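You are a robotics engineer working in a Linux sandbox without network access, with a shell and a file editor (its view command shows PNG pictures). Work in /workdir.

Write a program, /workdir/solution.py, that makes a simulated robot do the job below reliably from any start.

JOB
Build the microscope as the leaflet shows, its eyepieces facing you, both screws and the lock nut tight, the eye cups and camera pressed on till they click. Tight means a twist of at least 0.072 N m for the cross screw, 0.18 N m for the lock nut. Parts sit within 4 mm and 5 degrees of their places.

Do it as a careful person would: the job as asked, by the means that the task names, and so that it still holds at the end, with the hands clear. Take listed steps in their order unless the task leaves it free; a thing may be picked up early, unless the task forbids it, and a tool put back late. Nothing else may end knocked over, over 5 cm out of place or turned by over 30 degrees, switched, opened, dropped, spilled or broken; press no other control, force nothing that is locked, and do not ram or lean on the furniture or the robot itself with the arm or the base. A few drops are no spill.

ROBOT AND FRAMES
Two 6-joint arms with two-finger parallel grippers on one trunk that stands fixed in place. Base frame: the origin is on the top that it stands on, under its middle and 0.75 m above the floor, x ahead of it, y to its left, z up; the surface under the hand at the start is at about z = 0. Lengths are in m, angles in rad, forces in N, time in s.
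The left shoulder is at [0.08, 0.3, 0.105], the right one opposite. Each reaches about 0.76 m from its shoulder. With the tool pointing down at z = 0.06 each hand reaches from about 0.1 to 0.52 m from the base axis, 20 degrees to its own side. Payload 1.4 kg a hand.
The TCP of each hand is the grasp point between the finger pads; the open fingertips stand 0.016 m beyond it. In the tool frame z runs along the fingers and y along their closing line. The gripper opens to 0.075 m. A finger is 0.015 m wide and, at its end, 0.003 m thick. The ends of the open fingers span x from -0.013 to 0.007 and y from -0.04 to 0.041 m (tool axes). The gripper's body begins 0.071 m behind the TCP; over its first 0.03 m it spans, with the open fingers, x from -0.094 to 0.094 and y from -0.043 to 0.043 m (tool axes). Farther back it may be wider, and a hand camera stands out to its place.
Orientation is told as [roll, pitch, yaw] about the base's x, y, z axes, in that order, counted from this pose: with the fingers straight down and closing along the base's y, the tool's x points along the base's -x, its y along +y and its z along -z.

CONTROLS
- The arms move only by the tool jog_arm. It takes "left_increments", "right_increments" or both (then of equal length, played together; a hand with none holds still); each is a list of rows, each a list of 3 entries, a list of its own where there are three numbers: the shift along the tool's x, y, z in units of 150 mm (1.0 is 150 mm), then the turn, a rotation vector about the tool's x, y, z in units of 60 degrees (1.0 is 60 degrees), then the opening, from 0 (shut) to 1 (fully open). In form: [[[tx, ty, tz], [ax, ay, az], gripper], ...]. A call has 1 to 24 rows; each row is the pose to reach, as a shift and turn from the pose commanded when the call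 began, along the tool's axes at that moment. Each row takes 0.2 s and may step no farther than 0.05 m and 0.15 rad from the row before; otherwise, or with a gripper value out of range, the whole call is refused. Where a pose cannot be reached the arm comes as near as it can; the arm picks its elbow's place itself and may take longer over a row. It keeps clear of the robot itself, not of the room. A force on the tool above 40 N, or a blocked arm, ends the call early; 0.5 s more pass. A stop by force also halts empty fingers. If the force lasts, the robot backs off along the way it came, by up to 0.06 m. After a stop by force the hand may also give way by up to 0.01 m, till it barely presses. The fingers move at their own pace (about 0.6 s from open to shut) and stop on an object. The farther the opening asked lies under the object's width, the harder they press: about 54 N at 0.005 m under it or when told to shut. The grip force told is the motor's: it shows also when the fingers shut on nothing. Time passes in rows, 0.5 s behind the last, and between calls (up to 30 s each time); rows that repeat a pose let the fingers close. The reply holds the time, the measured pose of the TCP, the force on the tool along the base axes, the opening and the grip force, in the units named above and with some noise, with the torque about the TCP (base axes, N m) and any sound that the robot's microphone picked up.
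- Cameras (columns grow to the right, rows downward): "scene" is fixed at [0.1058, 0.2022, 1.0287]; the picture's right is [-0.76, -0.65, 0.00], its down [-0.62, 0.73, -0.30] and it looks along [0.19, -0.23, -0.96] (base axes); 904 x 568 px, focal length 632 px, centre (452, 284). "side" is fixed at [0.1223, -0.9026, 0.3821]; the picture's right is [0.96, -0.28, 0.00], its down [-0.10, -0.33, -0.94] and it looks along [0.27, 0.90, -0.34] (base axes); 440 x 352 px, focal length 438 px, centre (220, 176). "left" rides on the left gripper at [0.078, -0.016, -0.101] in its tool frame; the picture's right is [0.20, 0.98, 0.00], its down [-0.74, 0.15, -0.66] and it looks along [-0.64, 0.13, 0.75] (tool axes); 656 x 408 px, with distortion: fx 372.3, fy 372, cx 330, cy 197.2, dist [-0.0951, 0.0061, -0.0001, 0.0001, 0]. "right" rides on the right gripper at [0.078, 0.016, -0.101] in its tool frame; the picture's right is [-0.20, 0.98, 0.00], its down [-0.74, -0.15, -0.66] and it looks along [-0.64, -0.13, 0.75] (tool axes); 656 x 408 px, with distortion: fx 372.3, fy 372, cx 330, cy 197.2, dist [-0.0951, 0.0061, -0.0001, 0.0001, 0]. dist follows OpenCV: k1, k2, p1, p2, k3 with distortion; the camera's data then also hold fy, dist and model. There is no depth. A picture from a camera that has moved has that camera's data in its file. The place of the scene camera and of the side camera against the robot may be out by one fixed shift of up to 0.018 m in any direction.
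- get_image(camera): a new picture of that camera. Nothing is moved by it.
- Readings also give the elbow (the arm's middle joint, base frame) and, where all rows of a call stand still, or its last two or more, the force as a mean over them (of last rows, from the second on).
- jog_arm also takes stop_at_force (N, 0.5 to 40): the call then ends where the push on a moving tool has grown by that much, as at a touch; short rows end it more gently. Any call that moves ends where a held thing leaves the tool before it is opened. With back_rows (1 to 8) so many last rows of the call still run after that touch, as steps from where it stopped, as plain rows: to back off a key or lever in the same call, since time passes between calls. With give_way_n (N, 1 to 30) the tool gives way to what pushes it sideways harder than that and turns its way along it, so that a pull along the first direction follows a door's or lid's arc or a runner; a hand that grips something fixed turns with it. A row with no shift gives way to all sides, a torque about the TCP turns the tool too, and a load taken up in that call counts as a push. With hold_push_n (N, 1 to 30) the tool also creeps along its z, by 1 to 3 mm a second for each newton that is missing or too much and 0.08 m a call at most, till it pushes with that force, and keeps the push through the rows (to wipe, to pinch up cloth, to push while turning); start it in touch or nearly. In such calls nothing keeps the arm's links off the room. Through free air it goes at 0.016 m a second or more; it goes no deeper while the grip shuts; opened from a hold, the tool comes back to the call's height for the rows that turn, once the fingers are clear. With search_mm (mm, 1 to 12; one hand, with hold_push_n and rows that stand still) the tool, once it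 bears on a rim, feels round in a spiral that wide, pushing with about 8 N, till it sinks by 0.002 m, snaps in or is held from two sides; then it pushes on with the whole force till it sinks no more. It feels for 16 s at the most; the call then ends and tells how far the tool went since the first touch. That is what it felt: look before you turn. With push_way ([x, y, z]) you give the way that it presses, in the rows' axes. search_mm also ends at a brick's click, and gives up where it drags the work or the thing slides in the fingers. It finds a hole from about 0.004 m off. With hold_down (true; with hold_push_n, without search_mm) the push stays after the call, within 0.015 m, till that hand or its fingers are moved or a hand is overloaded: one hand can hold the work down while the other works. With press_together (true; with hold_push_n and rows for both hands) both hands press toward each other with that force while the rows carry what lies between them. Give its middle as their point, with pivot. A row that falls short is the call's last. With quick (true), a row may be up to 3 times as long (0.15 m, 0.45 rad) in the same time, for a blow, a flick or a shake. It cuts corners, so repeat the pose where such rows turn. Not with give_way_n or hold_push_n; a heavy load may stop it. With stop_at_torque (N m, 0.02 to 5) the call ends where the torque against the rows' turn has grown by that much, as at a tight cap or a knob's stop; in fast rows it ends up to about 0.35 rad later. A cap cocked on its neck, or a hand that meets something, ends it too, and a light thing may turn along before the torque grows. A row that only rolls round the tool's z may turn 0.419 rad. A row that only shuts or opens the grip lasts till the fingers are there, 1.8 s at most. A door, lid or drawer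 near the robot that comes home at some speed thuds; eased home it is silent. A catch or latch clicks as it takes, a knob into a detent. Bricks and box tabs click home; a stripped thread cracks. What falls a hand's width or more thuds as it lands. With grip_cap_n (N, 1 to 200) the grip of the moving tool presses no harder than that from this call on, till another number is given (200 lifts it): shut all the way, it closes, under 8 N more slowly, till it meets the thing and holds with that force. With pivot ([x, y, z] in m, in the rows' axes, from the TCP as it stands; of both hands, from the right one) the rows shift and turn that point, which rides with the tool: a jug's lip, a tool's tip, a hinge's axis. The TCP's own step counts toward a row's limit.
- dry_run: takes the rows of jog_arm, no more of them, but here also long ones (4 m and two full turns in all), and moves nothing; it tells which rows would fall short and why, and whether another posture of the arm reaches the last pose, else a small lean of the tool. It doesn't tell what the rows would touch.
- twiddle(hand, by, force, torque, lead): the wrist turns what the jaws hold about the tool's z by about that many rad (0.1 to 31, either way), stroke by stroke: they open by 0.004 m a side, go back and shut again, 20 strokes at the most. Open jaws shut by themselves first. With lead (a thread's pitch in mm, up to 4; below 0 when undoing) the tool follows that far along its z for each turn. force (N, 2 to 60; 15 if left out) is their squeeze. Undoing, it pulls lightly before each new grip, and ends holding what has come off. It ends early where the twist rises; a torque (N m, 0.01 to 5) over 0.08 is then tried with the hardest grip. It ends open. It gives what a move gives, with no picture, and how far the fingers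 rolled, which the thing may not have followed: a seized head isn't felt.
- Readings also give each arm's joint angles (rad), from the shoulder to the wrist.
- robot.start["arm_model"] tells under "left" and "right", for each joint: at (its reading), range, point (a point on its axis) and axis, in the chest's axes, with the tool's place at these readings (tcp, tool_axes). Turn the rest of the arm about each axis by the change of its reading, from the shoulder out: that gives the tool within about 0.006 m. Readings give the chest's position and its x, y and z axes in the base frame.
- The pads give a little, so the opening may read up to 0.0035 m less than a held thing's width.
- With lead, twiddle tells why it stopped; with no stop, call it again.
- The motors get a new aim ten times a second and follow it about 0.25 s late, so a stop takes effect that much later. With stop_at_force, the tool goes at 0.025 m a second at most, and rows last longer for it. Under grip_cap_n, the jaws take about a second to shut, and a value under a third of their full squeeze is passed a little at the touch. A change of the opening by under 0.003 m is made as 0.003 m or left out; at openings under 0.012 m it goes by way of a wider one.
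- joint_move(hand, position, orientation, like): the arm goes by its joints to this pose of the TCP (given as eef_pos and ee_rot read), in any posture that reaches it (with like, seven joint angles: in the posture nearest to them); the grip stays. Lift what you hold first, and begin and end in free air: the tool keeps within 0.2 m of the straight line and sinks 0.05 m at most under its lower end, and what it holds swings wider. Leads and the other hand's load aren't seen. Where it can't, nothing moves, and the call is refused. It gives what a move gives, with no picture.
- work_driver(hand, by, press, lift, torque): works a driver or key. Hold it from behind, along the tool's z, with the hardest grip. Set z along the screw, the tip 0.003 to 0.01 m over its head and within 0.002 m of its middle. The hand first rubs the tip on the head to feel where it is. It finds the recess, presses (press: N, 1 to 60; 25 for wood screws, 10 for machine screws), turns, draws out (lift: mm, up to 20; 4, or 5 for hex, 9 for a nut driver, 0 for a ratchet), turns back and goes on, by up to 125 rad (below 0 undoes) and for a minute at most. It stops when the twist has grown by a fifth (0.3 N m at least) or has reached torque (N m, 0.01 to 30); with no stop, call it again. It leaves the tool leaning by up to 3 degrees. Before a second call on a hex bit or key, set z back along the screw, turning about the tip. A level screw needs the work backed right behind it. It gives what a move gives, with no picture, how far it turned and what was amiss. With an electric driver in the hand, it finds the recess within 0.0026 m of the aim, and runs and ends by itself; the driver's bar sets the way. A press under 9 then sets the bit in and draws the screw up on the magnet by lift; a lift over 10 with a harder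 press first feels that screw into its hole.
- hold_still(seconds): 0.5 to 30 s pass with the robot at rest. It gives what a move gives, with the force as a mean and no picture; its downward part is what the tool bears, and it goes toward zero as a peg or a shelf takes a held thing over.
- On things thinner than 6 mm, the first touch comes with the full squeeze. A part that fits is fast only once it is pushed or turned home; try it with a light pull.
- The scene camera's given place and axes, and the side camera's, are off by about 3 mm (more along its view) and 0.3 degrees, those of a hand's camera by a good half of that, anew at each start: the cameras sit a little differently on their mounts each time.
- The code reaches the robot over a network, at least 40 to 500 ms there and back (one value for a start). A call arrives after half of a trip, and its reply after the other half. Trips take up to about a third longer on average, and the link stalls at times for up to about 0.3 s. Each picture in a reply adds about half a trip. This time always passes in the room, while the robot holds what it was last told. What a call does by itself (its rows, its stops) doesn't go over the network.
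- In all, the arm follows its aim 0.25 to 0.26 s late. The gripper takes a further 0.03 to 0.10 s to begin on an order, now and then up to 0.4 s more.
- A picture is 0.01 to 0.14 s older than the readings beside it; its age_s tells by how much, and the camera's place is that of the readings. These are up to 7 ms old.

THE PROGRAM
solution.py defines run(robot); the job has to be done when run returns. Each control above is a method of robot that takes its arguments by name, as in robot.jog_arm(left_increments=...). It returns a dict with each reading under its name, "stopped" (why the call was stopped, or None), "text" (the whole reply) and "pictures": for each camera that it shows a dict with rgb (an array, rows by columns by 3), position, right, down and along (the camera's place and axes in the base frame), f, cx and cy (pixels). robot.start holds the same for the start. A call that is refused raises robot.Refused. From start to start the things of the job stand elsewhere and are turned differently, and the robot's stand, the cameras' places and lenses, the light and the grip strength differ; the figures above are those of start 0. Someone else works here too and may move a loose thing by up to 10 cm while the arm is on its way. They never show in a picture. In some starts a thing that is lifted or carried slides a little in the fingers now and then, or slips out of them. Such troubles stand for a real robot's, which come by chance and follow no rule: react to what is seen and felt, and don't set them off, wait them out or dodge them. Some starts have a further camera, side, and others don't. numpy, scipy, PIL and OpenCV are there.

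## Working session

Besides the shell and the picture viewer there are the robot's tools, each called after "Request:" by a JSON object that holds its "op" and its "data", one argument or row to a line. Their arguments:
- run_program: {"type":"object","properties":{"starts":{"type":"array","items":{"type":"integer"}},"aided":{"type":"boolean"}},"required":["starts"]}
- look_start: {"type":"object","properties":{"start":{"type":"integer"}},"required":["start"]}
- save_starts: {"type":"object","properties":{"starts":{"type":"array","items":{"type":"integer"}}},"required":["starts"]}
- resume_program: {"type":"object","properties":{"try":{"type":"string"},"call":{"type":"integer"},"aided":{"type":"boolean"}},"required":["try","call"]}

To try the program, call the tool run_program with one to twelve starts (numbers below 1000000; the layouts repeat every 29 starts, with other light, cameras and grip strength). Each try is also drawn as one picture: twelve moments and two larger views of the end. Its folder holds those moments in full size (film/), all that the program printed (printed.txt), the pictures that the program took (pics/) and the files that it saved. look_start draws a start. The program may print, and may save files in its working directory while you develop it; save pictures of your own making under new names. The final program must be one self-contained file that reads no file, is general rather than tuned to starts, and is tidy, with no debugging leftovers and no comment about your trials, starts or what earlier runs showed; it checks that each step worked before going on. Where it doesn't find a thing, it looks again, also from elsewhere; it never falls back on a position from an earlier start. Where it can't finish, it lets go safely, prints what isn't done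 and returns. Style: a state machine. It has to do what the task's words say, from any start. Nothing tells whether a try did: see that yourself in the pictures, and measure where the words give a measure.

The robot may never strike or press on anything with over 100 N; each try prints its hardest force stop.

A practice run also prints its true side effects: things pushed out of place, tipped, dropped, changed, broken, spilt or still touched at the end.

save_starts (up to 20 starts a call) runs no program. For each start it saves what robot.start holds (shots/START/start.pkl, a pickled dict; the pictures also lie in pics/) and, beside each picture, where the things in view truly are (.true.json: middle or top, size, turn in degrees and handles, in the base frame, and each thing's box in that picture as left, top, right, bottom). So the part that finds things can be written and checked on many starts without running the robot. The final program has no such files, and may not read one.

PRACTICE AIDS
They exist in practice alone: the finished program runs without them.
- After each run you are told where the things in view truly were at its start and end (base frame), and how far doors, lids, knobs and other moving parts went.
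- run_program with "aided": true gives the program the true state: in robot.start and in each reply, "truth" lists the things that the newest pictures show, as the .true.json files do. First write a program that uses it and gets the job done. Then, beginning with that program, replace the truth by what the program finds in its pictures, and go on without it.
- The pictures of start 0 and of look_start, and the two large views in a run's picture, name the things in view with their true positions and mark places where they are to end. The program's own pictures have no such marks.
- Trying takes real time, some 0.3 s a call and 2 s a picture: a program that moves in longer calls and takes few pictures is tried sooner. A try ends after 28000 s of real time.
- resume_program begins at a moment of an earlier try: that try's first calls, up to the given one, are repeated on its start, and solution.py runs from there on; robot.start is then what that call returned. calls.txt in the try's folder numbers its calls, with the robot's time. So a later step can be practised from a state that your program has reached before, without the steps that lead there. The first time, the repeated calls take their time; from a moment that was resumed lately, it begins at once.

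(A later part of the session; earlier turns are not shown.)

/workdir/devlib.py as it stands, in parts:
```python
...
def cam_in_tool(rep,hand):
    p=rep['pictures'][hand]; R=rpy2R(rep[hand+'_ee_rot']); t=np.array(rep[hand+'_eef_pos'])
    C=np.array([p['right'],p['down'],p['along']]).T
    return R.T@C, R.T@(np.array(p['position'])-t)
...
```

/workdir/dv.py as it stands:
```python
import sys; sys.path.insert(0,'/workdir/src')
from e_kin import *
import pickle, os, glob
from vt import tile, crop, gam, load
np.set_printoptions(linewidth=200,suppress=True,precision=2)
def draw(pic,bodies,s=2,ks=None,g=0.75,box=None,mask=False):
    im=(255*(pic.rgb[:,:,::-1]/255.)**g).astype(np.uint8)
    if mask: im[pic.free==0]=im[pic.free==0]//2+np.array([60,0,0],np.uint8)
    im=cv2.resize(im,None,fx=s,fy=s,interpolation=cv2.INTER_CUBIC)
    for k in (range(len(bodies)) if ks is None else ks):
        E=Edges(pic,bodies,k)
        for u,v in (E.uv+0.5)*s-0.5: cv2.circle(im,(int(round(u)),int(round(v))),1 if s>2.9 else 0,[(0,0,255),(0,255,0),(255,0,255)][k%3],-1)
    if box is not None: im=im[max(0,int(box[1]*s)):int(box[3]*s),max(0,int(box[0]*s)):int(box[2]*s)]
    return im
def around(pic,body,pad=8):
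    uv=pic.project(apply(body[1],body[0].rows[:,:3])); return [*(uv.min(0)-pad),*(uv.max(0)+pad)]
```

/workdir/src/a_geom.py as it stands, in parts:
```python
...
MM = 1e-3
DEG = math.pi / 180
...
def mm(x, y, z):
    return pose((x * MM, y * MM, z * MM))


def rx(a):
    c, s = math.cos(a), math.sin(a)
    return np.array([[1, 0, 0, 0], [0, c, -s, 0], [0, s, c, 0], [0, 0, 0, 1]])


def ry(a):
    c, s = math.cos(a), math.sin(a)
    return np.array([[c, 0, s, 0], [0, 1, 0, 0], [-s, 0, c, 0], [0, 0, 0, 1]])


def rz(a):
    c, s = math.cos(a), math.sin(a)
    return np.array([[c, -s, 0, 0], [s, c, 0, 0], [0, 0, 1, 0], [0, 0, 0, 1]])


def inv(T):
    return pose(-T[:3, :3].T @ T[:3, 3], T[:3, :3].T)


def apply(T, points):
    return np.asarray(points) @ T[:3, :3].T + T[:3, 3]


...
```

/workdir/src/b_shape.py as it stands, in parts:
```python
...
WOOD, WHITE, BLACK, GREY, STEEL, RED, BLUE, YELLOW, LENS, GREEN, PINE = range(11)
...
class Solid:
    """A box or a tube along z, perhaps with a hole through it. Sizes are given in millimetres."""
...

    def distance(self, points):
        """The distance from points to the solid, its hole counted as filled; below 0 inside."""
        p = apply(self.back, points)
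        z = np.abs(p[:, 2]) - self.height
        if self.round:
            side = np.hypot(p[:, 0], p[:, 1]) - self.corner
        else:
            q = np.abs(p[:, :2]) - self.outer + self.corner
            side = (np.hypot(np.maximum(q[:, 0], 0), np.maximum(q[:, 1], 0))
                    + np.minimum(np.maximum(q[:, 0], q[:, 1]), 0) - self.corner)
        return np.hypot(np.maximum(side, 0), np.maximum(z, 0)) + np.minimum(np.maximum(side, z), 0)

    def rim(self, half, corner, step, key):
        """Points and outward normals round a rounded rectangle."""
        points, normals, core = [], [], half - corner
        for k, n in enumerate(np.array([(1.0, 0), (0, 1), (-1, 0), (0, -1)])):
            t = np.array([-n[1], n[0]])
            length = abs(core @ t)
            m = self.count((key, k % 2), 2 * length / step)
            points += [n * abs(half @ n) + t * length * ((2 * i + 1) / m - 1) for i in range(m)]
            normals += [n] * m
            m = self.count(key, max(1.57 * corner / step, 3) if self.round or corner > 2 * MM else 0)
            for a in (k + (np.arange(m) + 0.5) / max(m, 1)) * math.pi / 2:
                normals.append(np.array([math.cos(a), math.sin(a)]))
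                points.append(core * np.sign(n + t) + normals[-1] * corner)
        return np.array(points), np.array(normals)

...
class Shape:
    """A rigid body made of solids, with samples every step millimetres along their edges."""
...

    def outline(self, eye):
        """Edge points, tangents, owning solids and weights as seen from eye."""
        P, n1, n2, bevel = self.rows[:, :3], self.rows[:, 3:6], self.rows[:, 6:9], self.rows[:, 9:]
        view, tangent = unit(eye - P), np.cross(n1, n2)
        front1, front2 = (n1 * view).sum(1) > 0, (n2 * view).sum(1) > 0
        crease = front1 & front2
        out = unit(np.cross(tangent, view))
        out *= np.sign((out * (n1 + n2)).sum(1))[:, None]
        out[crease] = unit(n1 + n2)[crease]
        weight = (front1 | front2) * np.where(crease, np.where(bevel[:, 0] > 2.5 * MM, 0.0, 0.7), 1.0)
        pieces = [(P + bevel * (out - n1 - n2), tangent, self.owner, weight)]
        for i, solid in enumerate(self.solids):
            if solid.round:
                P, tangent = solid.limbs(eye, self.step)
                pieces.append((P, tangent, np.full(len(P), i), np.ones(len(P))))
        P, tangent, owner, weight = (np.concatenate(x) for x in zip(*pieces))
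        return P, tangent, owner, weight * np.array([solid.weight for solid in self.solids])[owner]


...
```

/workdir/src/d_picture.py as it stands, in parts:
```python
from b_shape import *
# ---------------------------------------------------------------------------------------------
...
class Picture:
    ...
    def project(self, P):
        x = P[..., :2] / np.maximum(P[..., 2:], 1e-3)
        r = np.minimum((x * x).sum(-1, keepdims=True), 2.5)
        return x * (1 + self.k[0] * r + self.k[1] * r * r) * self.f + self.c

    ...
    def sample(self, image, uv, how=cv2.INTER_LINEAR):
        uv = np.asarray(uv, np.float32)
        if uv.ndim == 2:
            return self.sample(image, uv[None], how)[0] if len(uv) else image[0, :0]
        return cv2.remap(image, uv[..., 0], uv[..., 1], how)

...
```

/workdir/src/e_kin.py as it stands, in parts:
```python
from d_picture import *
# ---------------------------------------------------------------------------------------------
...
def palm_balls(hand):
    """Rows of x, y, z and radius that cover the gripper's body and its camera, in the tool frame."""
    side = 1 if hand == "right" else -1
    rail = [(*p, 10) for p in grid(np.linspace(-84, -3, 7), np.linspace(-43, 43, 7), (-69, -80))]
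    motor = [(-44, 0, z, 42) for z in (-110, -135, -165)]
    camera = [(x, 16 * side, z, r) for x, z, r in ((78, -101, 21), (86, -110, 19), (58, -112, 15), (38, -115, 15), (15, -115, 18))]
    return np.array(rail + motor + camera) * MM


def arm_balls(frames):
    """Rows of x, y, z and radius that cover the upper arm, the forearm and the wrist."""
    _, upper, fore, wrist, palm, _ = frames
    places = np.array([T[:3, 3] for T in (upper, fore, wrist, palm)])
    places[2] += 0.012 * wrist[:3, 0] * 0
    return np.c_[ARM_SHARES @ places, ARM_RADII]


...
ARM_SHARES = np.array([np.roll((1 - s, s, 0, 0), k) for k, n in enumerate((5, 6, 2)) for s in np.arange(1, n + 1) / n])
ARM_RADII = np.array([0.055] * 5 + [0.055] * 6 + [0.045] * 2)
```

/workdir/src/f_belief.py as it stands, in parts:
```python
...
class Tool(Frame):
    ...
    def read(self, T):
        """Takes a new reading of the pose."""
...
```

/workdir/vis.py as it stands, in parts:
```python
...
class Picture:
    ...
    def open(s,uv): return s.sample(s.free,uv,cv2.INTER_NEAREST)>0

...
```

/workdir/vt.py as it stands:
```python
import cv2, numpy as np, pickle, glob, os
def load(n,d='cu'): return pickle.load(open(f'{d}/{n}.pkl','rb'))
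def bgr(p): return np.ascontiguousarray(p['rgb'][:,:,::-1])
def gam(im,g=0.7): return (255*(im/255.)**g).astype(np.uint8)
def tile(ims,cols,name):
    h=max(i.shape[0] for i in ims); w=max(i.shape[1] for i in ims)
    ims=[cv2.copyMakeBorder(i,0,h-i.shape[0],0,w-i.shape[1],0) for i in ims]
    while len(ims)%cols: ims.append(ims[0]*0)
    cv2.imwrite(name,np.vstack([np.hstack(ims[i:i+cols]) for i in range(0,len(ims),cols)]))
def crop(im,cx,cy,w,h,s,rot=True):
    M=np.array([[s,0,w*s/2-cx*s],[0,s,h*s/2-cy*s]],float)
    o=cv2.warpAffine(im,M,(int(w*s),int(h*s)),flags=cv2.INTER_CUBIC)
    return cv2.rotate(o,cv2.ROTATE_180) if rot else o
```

View /workdir/v/a.png

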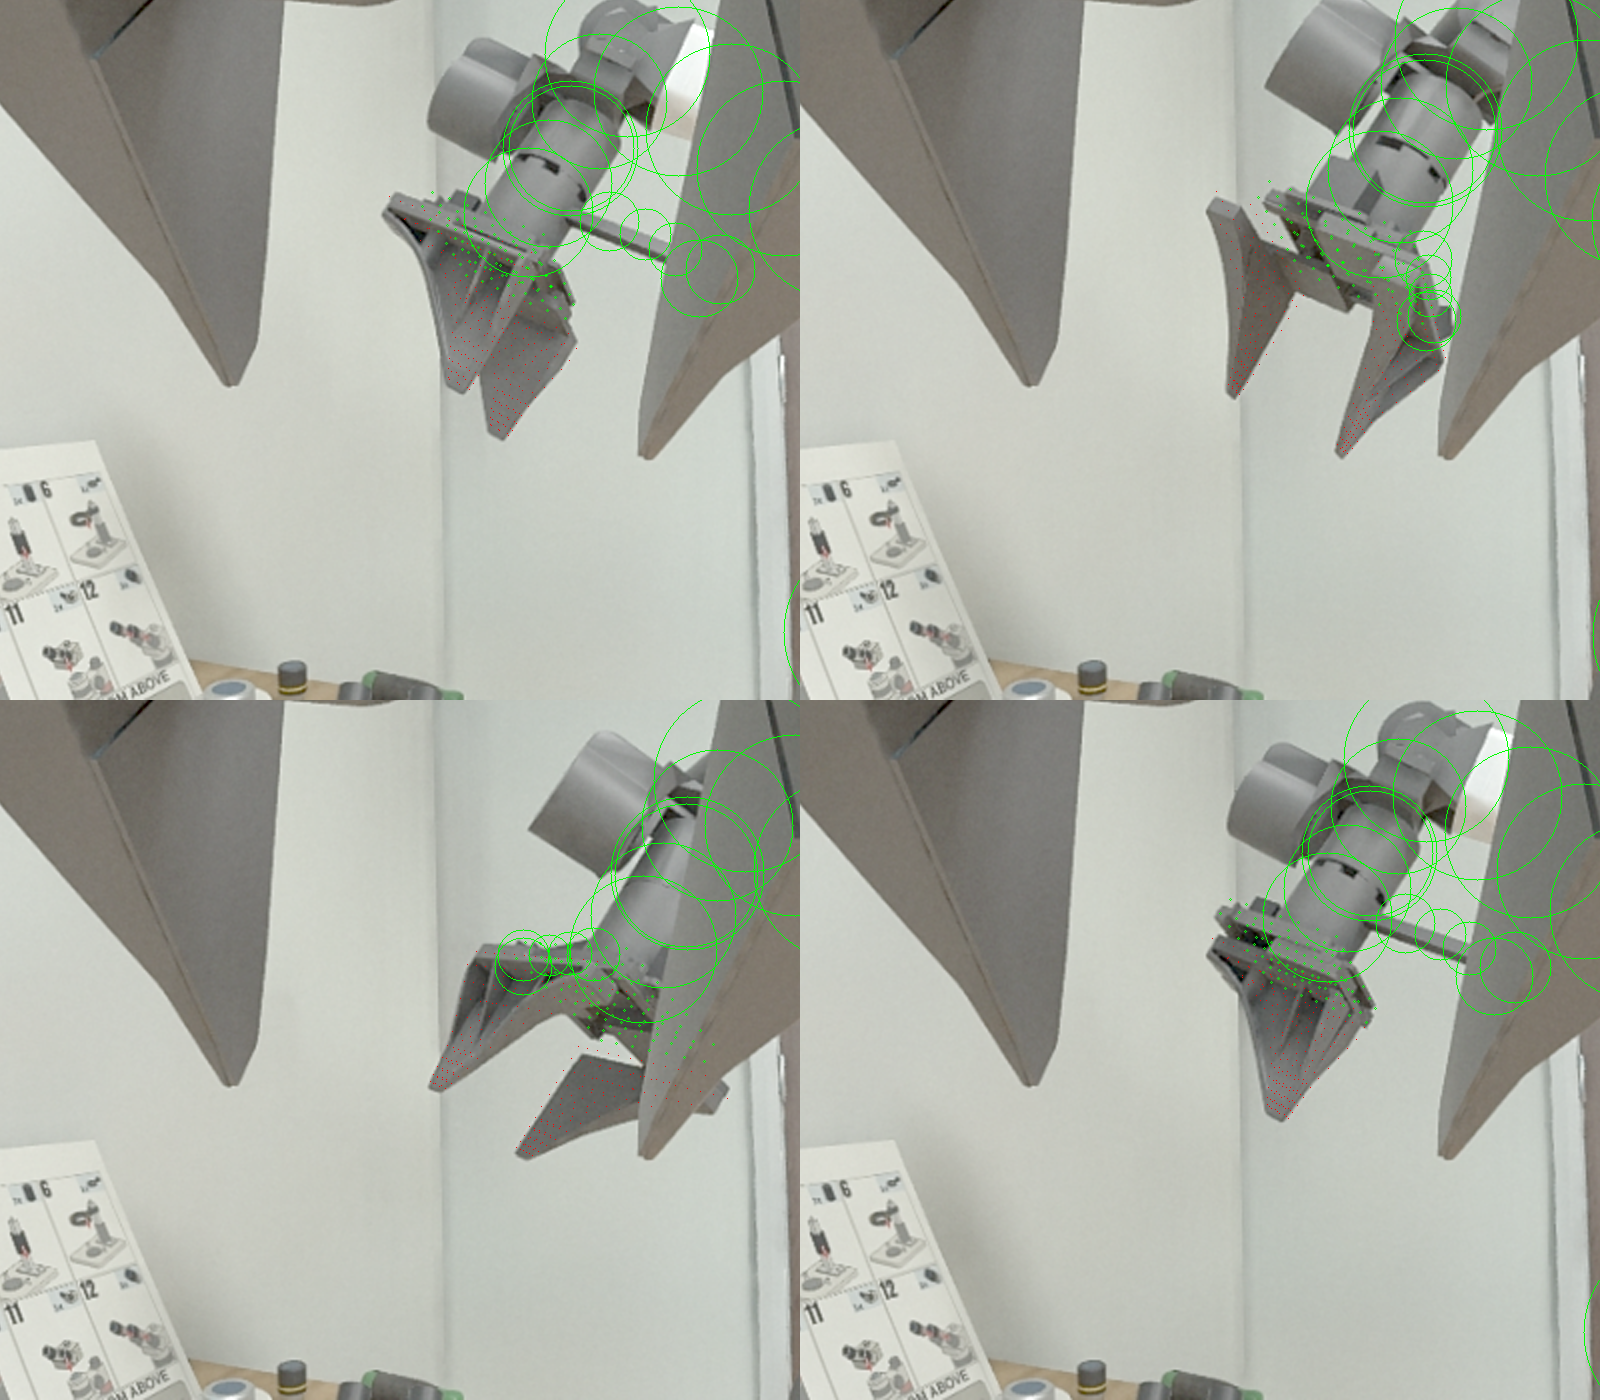

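```bash
cd /workdir; python3 - <<'EOF'
s=open('src/e_kin.py').read()
s=s.replace('''    places[2] += 0.012 * wrist[:3, 0] * 0
    return np.c_[ARM_SHARES @ places, ARM_RADII]''','''    return np.c_[np.vstack([ARM_SHARES @ places, apply(palm, (-0.065, 0, 0))]), ARM_RADII]''')
s=s.replace("[0.055] * 5 + [0.055] * 6 + [0.045] * 2)","[0.055] * 11 + [0.045] * 3)")
s=s.replace("((78, -101, 21), (86, -110, 19), (58, -112, 15), (38, -115, 15), (15, -115, 18))","((78, -101, 17), (85, -109, 17), (58, -110, 11), (42, -112, 11), (26, -112, 11), (10, -112, 11))")
s=s.replace("motor = [(-44, 0, z, 42) for z in (-110, -135, -165)]","motor = [(-44, 0, z, 36) for z in (-105, -130, -155)]")
s=s.replace("from d_picture import *","from d_picture import *")
open('src/e_kin.py','w').write(s)
s=open('src/b_shape.py').read()
a=s.index('    def distance(self, points):'); b=s.index('    def rim(')
s=s[:a]+'''    def distance(self, points):
        """The distance from points to the solid; below 0 inside."""
        p = np.abs(apply(self.back, points))
        z = p[:, 2] - self.height
        if self.round:
            r = np.hypot(p[:, 0], p[:, 1])
            side = r - self.corner if self.inner is None else np.maximum(r - self.corner, self.inner[0] - r)
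        else:
            x, y = (p[:, :2] - self.outer + self.corner).T
            side = np.hypot(np.maximum(x, 0), np.maximum(y, 0)) + np.minimum(np.maximum(x, y), 0) - self.corner
        return np.hypot(np.maximum(side, 0), np.maximum(z, 0)) + np.minimum(np.maximum(side, z), 0)

    def skin(self, step):
        """Points over the outer walls and the ends."""
        P = self.rim(self.outer, self.corner, step, "skin")[0]
        zs = np.linspace(-self.height, self.height, int(2 * self.height / step) + 2)
        return apply(self.T, [(*p, z) for p in P for z in zs] + [(0, 0, zs[0]), (0, 0, zs[-1])])

'''+s[b:]
s=s.replace('''    def outline(self, eye):''','''    def distance(self, points):
        return np.min([solid.distance(points) for solid in self.solids], 0)

    def outline(self, eye):''')
open('src/b_shape.py','w').write(s)
s=open('src/d_picture.py').read().replace("from b_shape import *","from c_parts import *"); open('src/d_picture.py','w').write(s)
EOF
cat > src/c_parts.py <<'EOF'
from b_shape import *
# ---------------------------------------------------------------------------------------------
# The kit. Each part stands on its z = 0; its front is toward -y.

DOWN = np.diag([-1.0, 1, -1, 1])
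LEANS = (0, 8, 16, 24, 32, 40, 48, 56, 64, 72)


class Grip:
    """The tool's pose in a part's frame, and the width between the pads."""

    def __init__(self, T, width, cost, lean):
        self.T, self.width, self.cost, self.lean = T, width, cost, lean
        self.opening = min(width + 18 * MM, 75 * MM)


def pinch(point, headings, width, cost=0.0, spots=((-1, 6),)):
    """Grips that close on a point of a part. A heading is the way the fingers lean; they close across it.

    A spot is the place (x, z) on the pads, in the tool frame, that meets the point."""
    return [Grip(mm(*point) @ rz(heading * DEG) @ ry(-lean * DEG) @ DOWN @ rz(flip) @ mm(-x, 0, -z), width * MM,
                 cost + 0.01 * z, lean)
            for heading in headings for lean in LEANS for flip in (0, math.pi) for x, z in spots]


class Kind:
    """A kind of thing: its shape, how many turns leave it alike (0: all), its mass and its grips."""

    def __init__(self, name, solids, folds, mass=0.0, grips=(), step=1.5, squeeze=200):
        self.name, self.shape, self.folds, self.mass = name, Shape(solids, step), folds, mass
        self.grips, self.squeeze = list(grips), squeeze
        self.turns = [rz(2 * math.pi * k / (folds or 24)) for k in range(folds or 24)]
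        self.skin = np.vstack([solid.skin(6 * self.shape.step) for solid in solids])
        self.reach = np.hypot(self.skin[:, 0], self.skin[:, 1]).max()


def dots(z, d, x, y=0):
    """A pair of dark holes in a face."""
    return [Solid(BLACK, (z - 1, z + 0.05), d=d, at=(s * x, y), weight=3, ends=(1,)) for s in (1, -1)]


def sleeve(colour, height):
    return Solid(colour, (0, height), box=(36, 32), hole=(24.5, 20.5), bevel=0.6)


SIDES, ENDS, ROUND = (90, -90), (0, 180), range(0, 360, 30)
TIPS = ((0, 12), (4, 12.5), (-3, 12.5))
OCULAR = mm(0, -50, 52) @ rx(45 * DEG)

BASE = Kind("base", [
    Solid(WHITE, (2.7, 18), box=(160, 200), corner=10.5, bevel=1.1),
    Solid(WHITE, (18, 21), d=69.5, bore=60.4, at=(0, -30), weight=0.5),
    Solid(WHITE, (18, 21), box=(91, 47), hole=(84.4, 40.3), at=(0, 60), weight=0.5), *dots(18, 4.2, 32, 60),
    *(Solid(GREY, (18, 28.8), d=5, at=(x, -6), bevel=1) for x in (46, -46))], 1, 1.0, step=2.5)
DISC = Kind("stage disc", [Solid(BLACK, (0, 7), d=60, bevel=0.5)], 0, 0.03,
            pinch((0, 0, 5.5), [0], 60, spots=((0, 12.7), (4, 13), (-3, 13))))
CLIP = Kind("stage clip", [
    Solid(STEEL, (0, 17), d=12, bevel=0.4), Solid(BLACK, (16, 17.05), d=4.8, weight=2, ends=(1,)),
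    Solid(STEEL, (7.4, 8.2), box=(29, 8.1), at=(19.5, 0), ends=(1,))], 1, 0.01,
    pinch((0, 0, 11), ENDS, 12, spots=((0, 9),)) + pinch((0, 0, 14), ROUND, 12, 0.3, TIPS[:1]), step=1)
COLUMN = Kind("column", [
    Solid(STEEL, (0, 6), box=(84, 40), bevel=0.3, ends=(1,)), Solid(STEEL, (6, 165.5), box=(24, 20), bevel=0.4),
    Solid(STEEL, (165.5, 177.5), d=7.5), *dots(6, 5.2, 32)], 2, 0.4,
    [g for z, cost in ((150, 0), (120, 0), (90, 0.1), (60, 0.4))
     for g in pinch((0, 0, z), [0], 20, cost) + pinch((0, 0, z), [90], 24, cost)], step=2)
SCREW = Kind("screw", [Solid(STEEL, (0, 14.3), d=5, bevel=0.6), Solid(STEEL, (14.3, 18), d=8.2, bevel=0.8)], 0, 0.004,
             pinch((0, 0, 16), [0], 8.5, spots=((0, 13.5), (4, 13.5), (-3, 13.5))), step=0.8)
LONG = Kind("long spacer", [sleeve(BLACK, 70)], 2, 0.06,
            [g for z in (58, 45) for g in pinch((0, 0, z), [0], 32) + pinch((0, 0, z), [90], 36)])
LAMP = Kind("ring lamp", [
    sleeve(GREY, 20), Solid(GREY, (0, 13.5), box=(22, 32), at=(0, -31.5), bevel=0.5),
    Solid(GREY, (0, 16), d=90, bore=56, at=(0, -90), bevel=0.5),
    Solid(YELLOW, (15, 16.1), d=78, bore=68, at=(0, -90), weight=0.6)], 1, 0.15,
    pinch((0, -31, 8), SIDES, 22, spots=((-1, 10), (-3, 10))) + pinch((0, -6, 11), SIDES, 36, 0.3), step=2)
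SHORT = Kind("short spacer", [sleeve(RED, 20)], 2, 0.02, pinch((0, 0, 12), [0], 32) + pinch((0, 0, 12), [90], 36))
FOCUS = Kind("focus arm", [
    sleeve(WHITE, 50), Solid(WHITE, (0, 46), box=(38, 39), at=(0, -36.7), bevel=3),
    Solid(WHITE, (0, 15.8), d=64, bore=51, at=(0, -90), bevel=0.5),
    *(Solid(BLACK, (18.8, 33), d=32.4, frame=mm(0, -36.8, 24.3) @ ry(a * DEG), bevel=1) for a in SIDES)], 1, 0.25,
    pinch((0, -37, 27), SIDES, 66, spots=((-1, 4),)) + pinch((0, -2, 38), SIDES, 36, 0.2))
NUT = Kind("lock nut", [Solid(BLACK, (0, 16), d=32.3, bevel=1)], 0, 0.02, pinch((0, 0, 9), [0], 32, spots=((0, 11),)))
BARREL = Kind("zoom barrel", [
    Solid(BLACK, (0, 43.7), d=49.3, bevel=1), Solid(WHITE, (43.7, 56), d=58.3, bevel=0.5),
    Solid(BLACK, (56, 74.2), d=58.6, bevel=0.3), Solid(WHITE, (74.2, 91.5), d=58.3, bevel=2),
    Solid(STEEL, (91.5, 101.8), d=35.8, bevel=1), Solid(LENS, (101, 101.9), d=23.7, ends=(1,))], 0, 0.3,
    pinch((0, 0, 78), [0], 58))
HEAD = Kind("binocular head", [
    Solid(WHITE, (0, 37.8), box=(56.5, 52.5), bevel=2), Solid(STEEL, (37.8, 47.7), d=20, at=(0, 8), bevel=1),
    Solid(WHITE, (-48, -28), box=(92, 27), frame=OCULAR, bevel=2),
    *(Solid(BLACK, (-28, 0), d=28.2, bore=23.6, at=(x, 0), frame=OCULAR, bevel=0.3) for x in (31, -31))], 1, 0.25,
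    pinch((0, 12, 27), SIDES, 56) + pinch((0, 8, 43.5), ROUND, 20, 0.5, TIPS[:1]))
EYEPIECE = Kind("eyepiece", [
    Solid(STEEL, (0, 20), d=23, bevel=0.6), Solid(BLACK, (20, 44.3), d=27.6, bevel=1.2),
    Solid(YELLOW, (25.2, 27.8), d=27.9, weight=0.5), Solid(LENS, (43, 44.5), d=18, ends=(1,))], 0, 0.03,
    pinch((0, 0, 34), [0], 27.6))
CUP = Kind("eye cup", [Solid(BLUE, (0, 16), d=34, bore=27.7, bevel=1), Solid(BLUE, (10, 12), d=28.6, bore=19.6)], 0, 0.01,
           pinch((0, 0, 9), [0], 34, spots=((0, 10),)))
TUBE = Kind("camera tube", [Solid(STEEL, (0, 33.7), d=30, bevel=1), Solid(BLACK, (33.7, 41), d=21.6, bevel=1)], 0, 0.04,
            pinch((0, 0, 23), [0], 30))
CAMERA = Kind("camera", [
    Solid(BLUE, (0, 8), d=32), Solid(BLUE, (8, 44.5), box=(40.6, 40.6), bevel=2),
    Solid(BLACK, (43, 44.6), box=(15.8, 5.7), weight=2, ends=(1,))], 2, 0.05, pinch((0, 0, 30), (0, 90), 40))

BLOCK = Kind("wooden block", [Solid(PINE, (0, 11.3), box=(64, 24), bevel=0.4), *dots(11.3, 4.9, 18)], 2)
SHAFT = mm(0, 0, 13.5) @ ry(90 * DEG)
DRIVER = Kind("screwdriver", [
    Solid(BLACK, (-52, 30), d=27, frame=SHAFT, bevel=3), Solid(GREEN, (30, 52), d=26, frame=SHAFT, bevel=3),
    Solid(STEEL, (52, 137), d=6, frame=SHAFT)], 1)


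class Step:
    """A part's place on another one, and how deep it goes into or over it."""

    def __init__(self, name, kind, carrier, seat, depth, finish="set"):
        self.name, self.kind, self.carrier, self.seat = name, kind, carrier, seat
        self.depth, self.finish = depth * MM, finish


SWING = math.atan2(24, 46)
STEPS = [
    Step("stage disc", DISC, "base", mm(0, -30, 18), 3),
    Step("left clip", CLIP, "base", mm(-46, -6, 18) @ rz(-SWING), 11),
    Step("right clip", CLIP, "base", mm(46, -6, 18) @ rz(math.pi + SWING), 11),
    Step("column", COLUMN, "base", mm(0, 60, 18), 3),
    Step("left screw", SCREW, "base", mm(-32, 60, 9.7), 14.3, "screw"),
    Step("right screw", SCREW, "base", mm(32, 60, 9.7), 14.3, "screw"),
    Step("long spacer", LONG, "column", mm(0, 0, 6), 159.5),
    Step("ring lamp", LAMP, "column", mm(0, 0, 76), 89.5),
    Step("short spacer", SHORT, "column", mm(0, 0, 96), 69.5),
    Step("focus arm", FOCUS, "column", mm(0, 0, 116), 49.5),
    Step("lock nut", NUT, "column", mm(0, 0, 166), 11.5, "screw"),
    Step("zoom barrel", BARREL, "focus arm", mm(0, -90, -28), 44),
    Step("binocular head", HEAD, "focus arm", mm(0, -90, 63.7), 10),
    Step("left eyepiece", EYEPIECE, "binocular head", OCULAR @ mm(-31, 0, -20), 20),
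    Step("right eyepiece", EYEPIECE, "binocular head", OCULAR @ mm(31, 0, -20), 20),
    Step("left eye cup", CUP, "binocular head", OCULAR @ mm(-31, 0, 16), 8, "click"),
    Step("right eye cup", CUP, "binocular head", OCULAR @ mm(31, 0, 16), 8, "click"),
    Step("camera tube", TUBE, "binocular head", mm(0, 8, 37.8), 10),
    Step("camera", CAMERA, "binocular head", mm(0, 8, 71.5), 7.5, "click"),
]
EOF
sed -i '/^DOWN = np.diag/d' src/e_kin.py
python3 - <<'EOF'
import sys; sys.path.insert(0,'/workdir')
from dv import *
# leaflet + pole: rectified scene views
ims=[]
for s in (0,1,2,3,4,7,18,23):
    st=pickle.load(open(f'shots/{s}/start.pkl','rb')); pic=Picture(st['pictures']['scene'])
    xs,ys=np.meshgrid(np.arange(0.85,-0.2,-.003),np.arange(0.75,-0.9,-.003),indexing='ij')
    uv=pic.project(apply(inv(pic.told),np.stack([xs,ys,0*xs],-1))); im=gam(pic.sample(pic.rgb,uv)[:,:,::-1],.8).copy()
    for x in np.arange(0,.81,.1):
        for y in np.arange(-.8,.71,.1): cv2.circle(im,(int((.75-y)/.003),int((.85-x)/.003)),3 if abs(x)+abs(y)<.01 else 1,(0,0,255),-1)
    cv2.putText(im,f'{s} {pic.told[:3,3]}',(5,15),0,.5,(0,255,255)); ims.append(im)
tile(ims,3,'v/a.png')
EOF
```

```text
(no output)
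```

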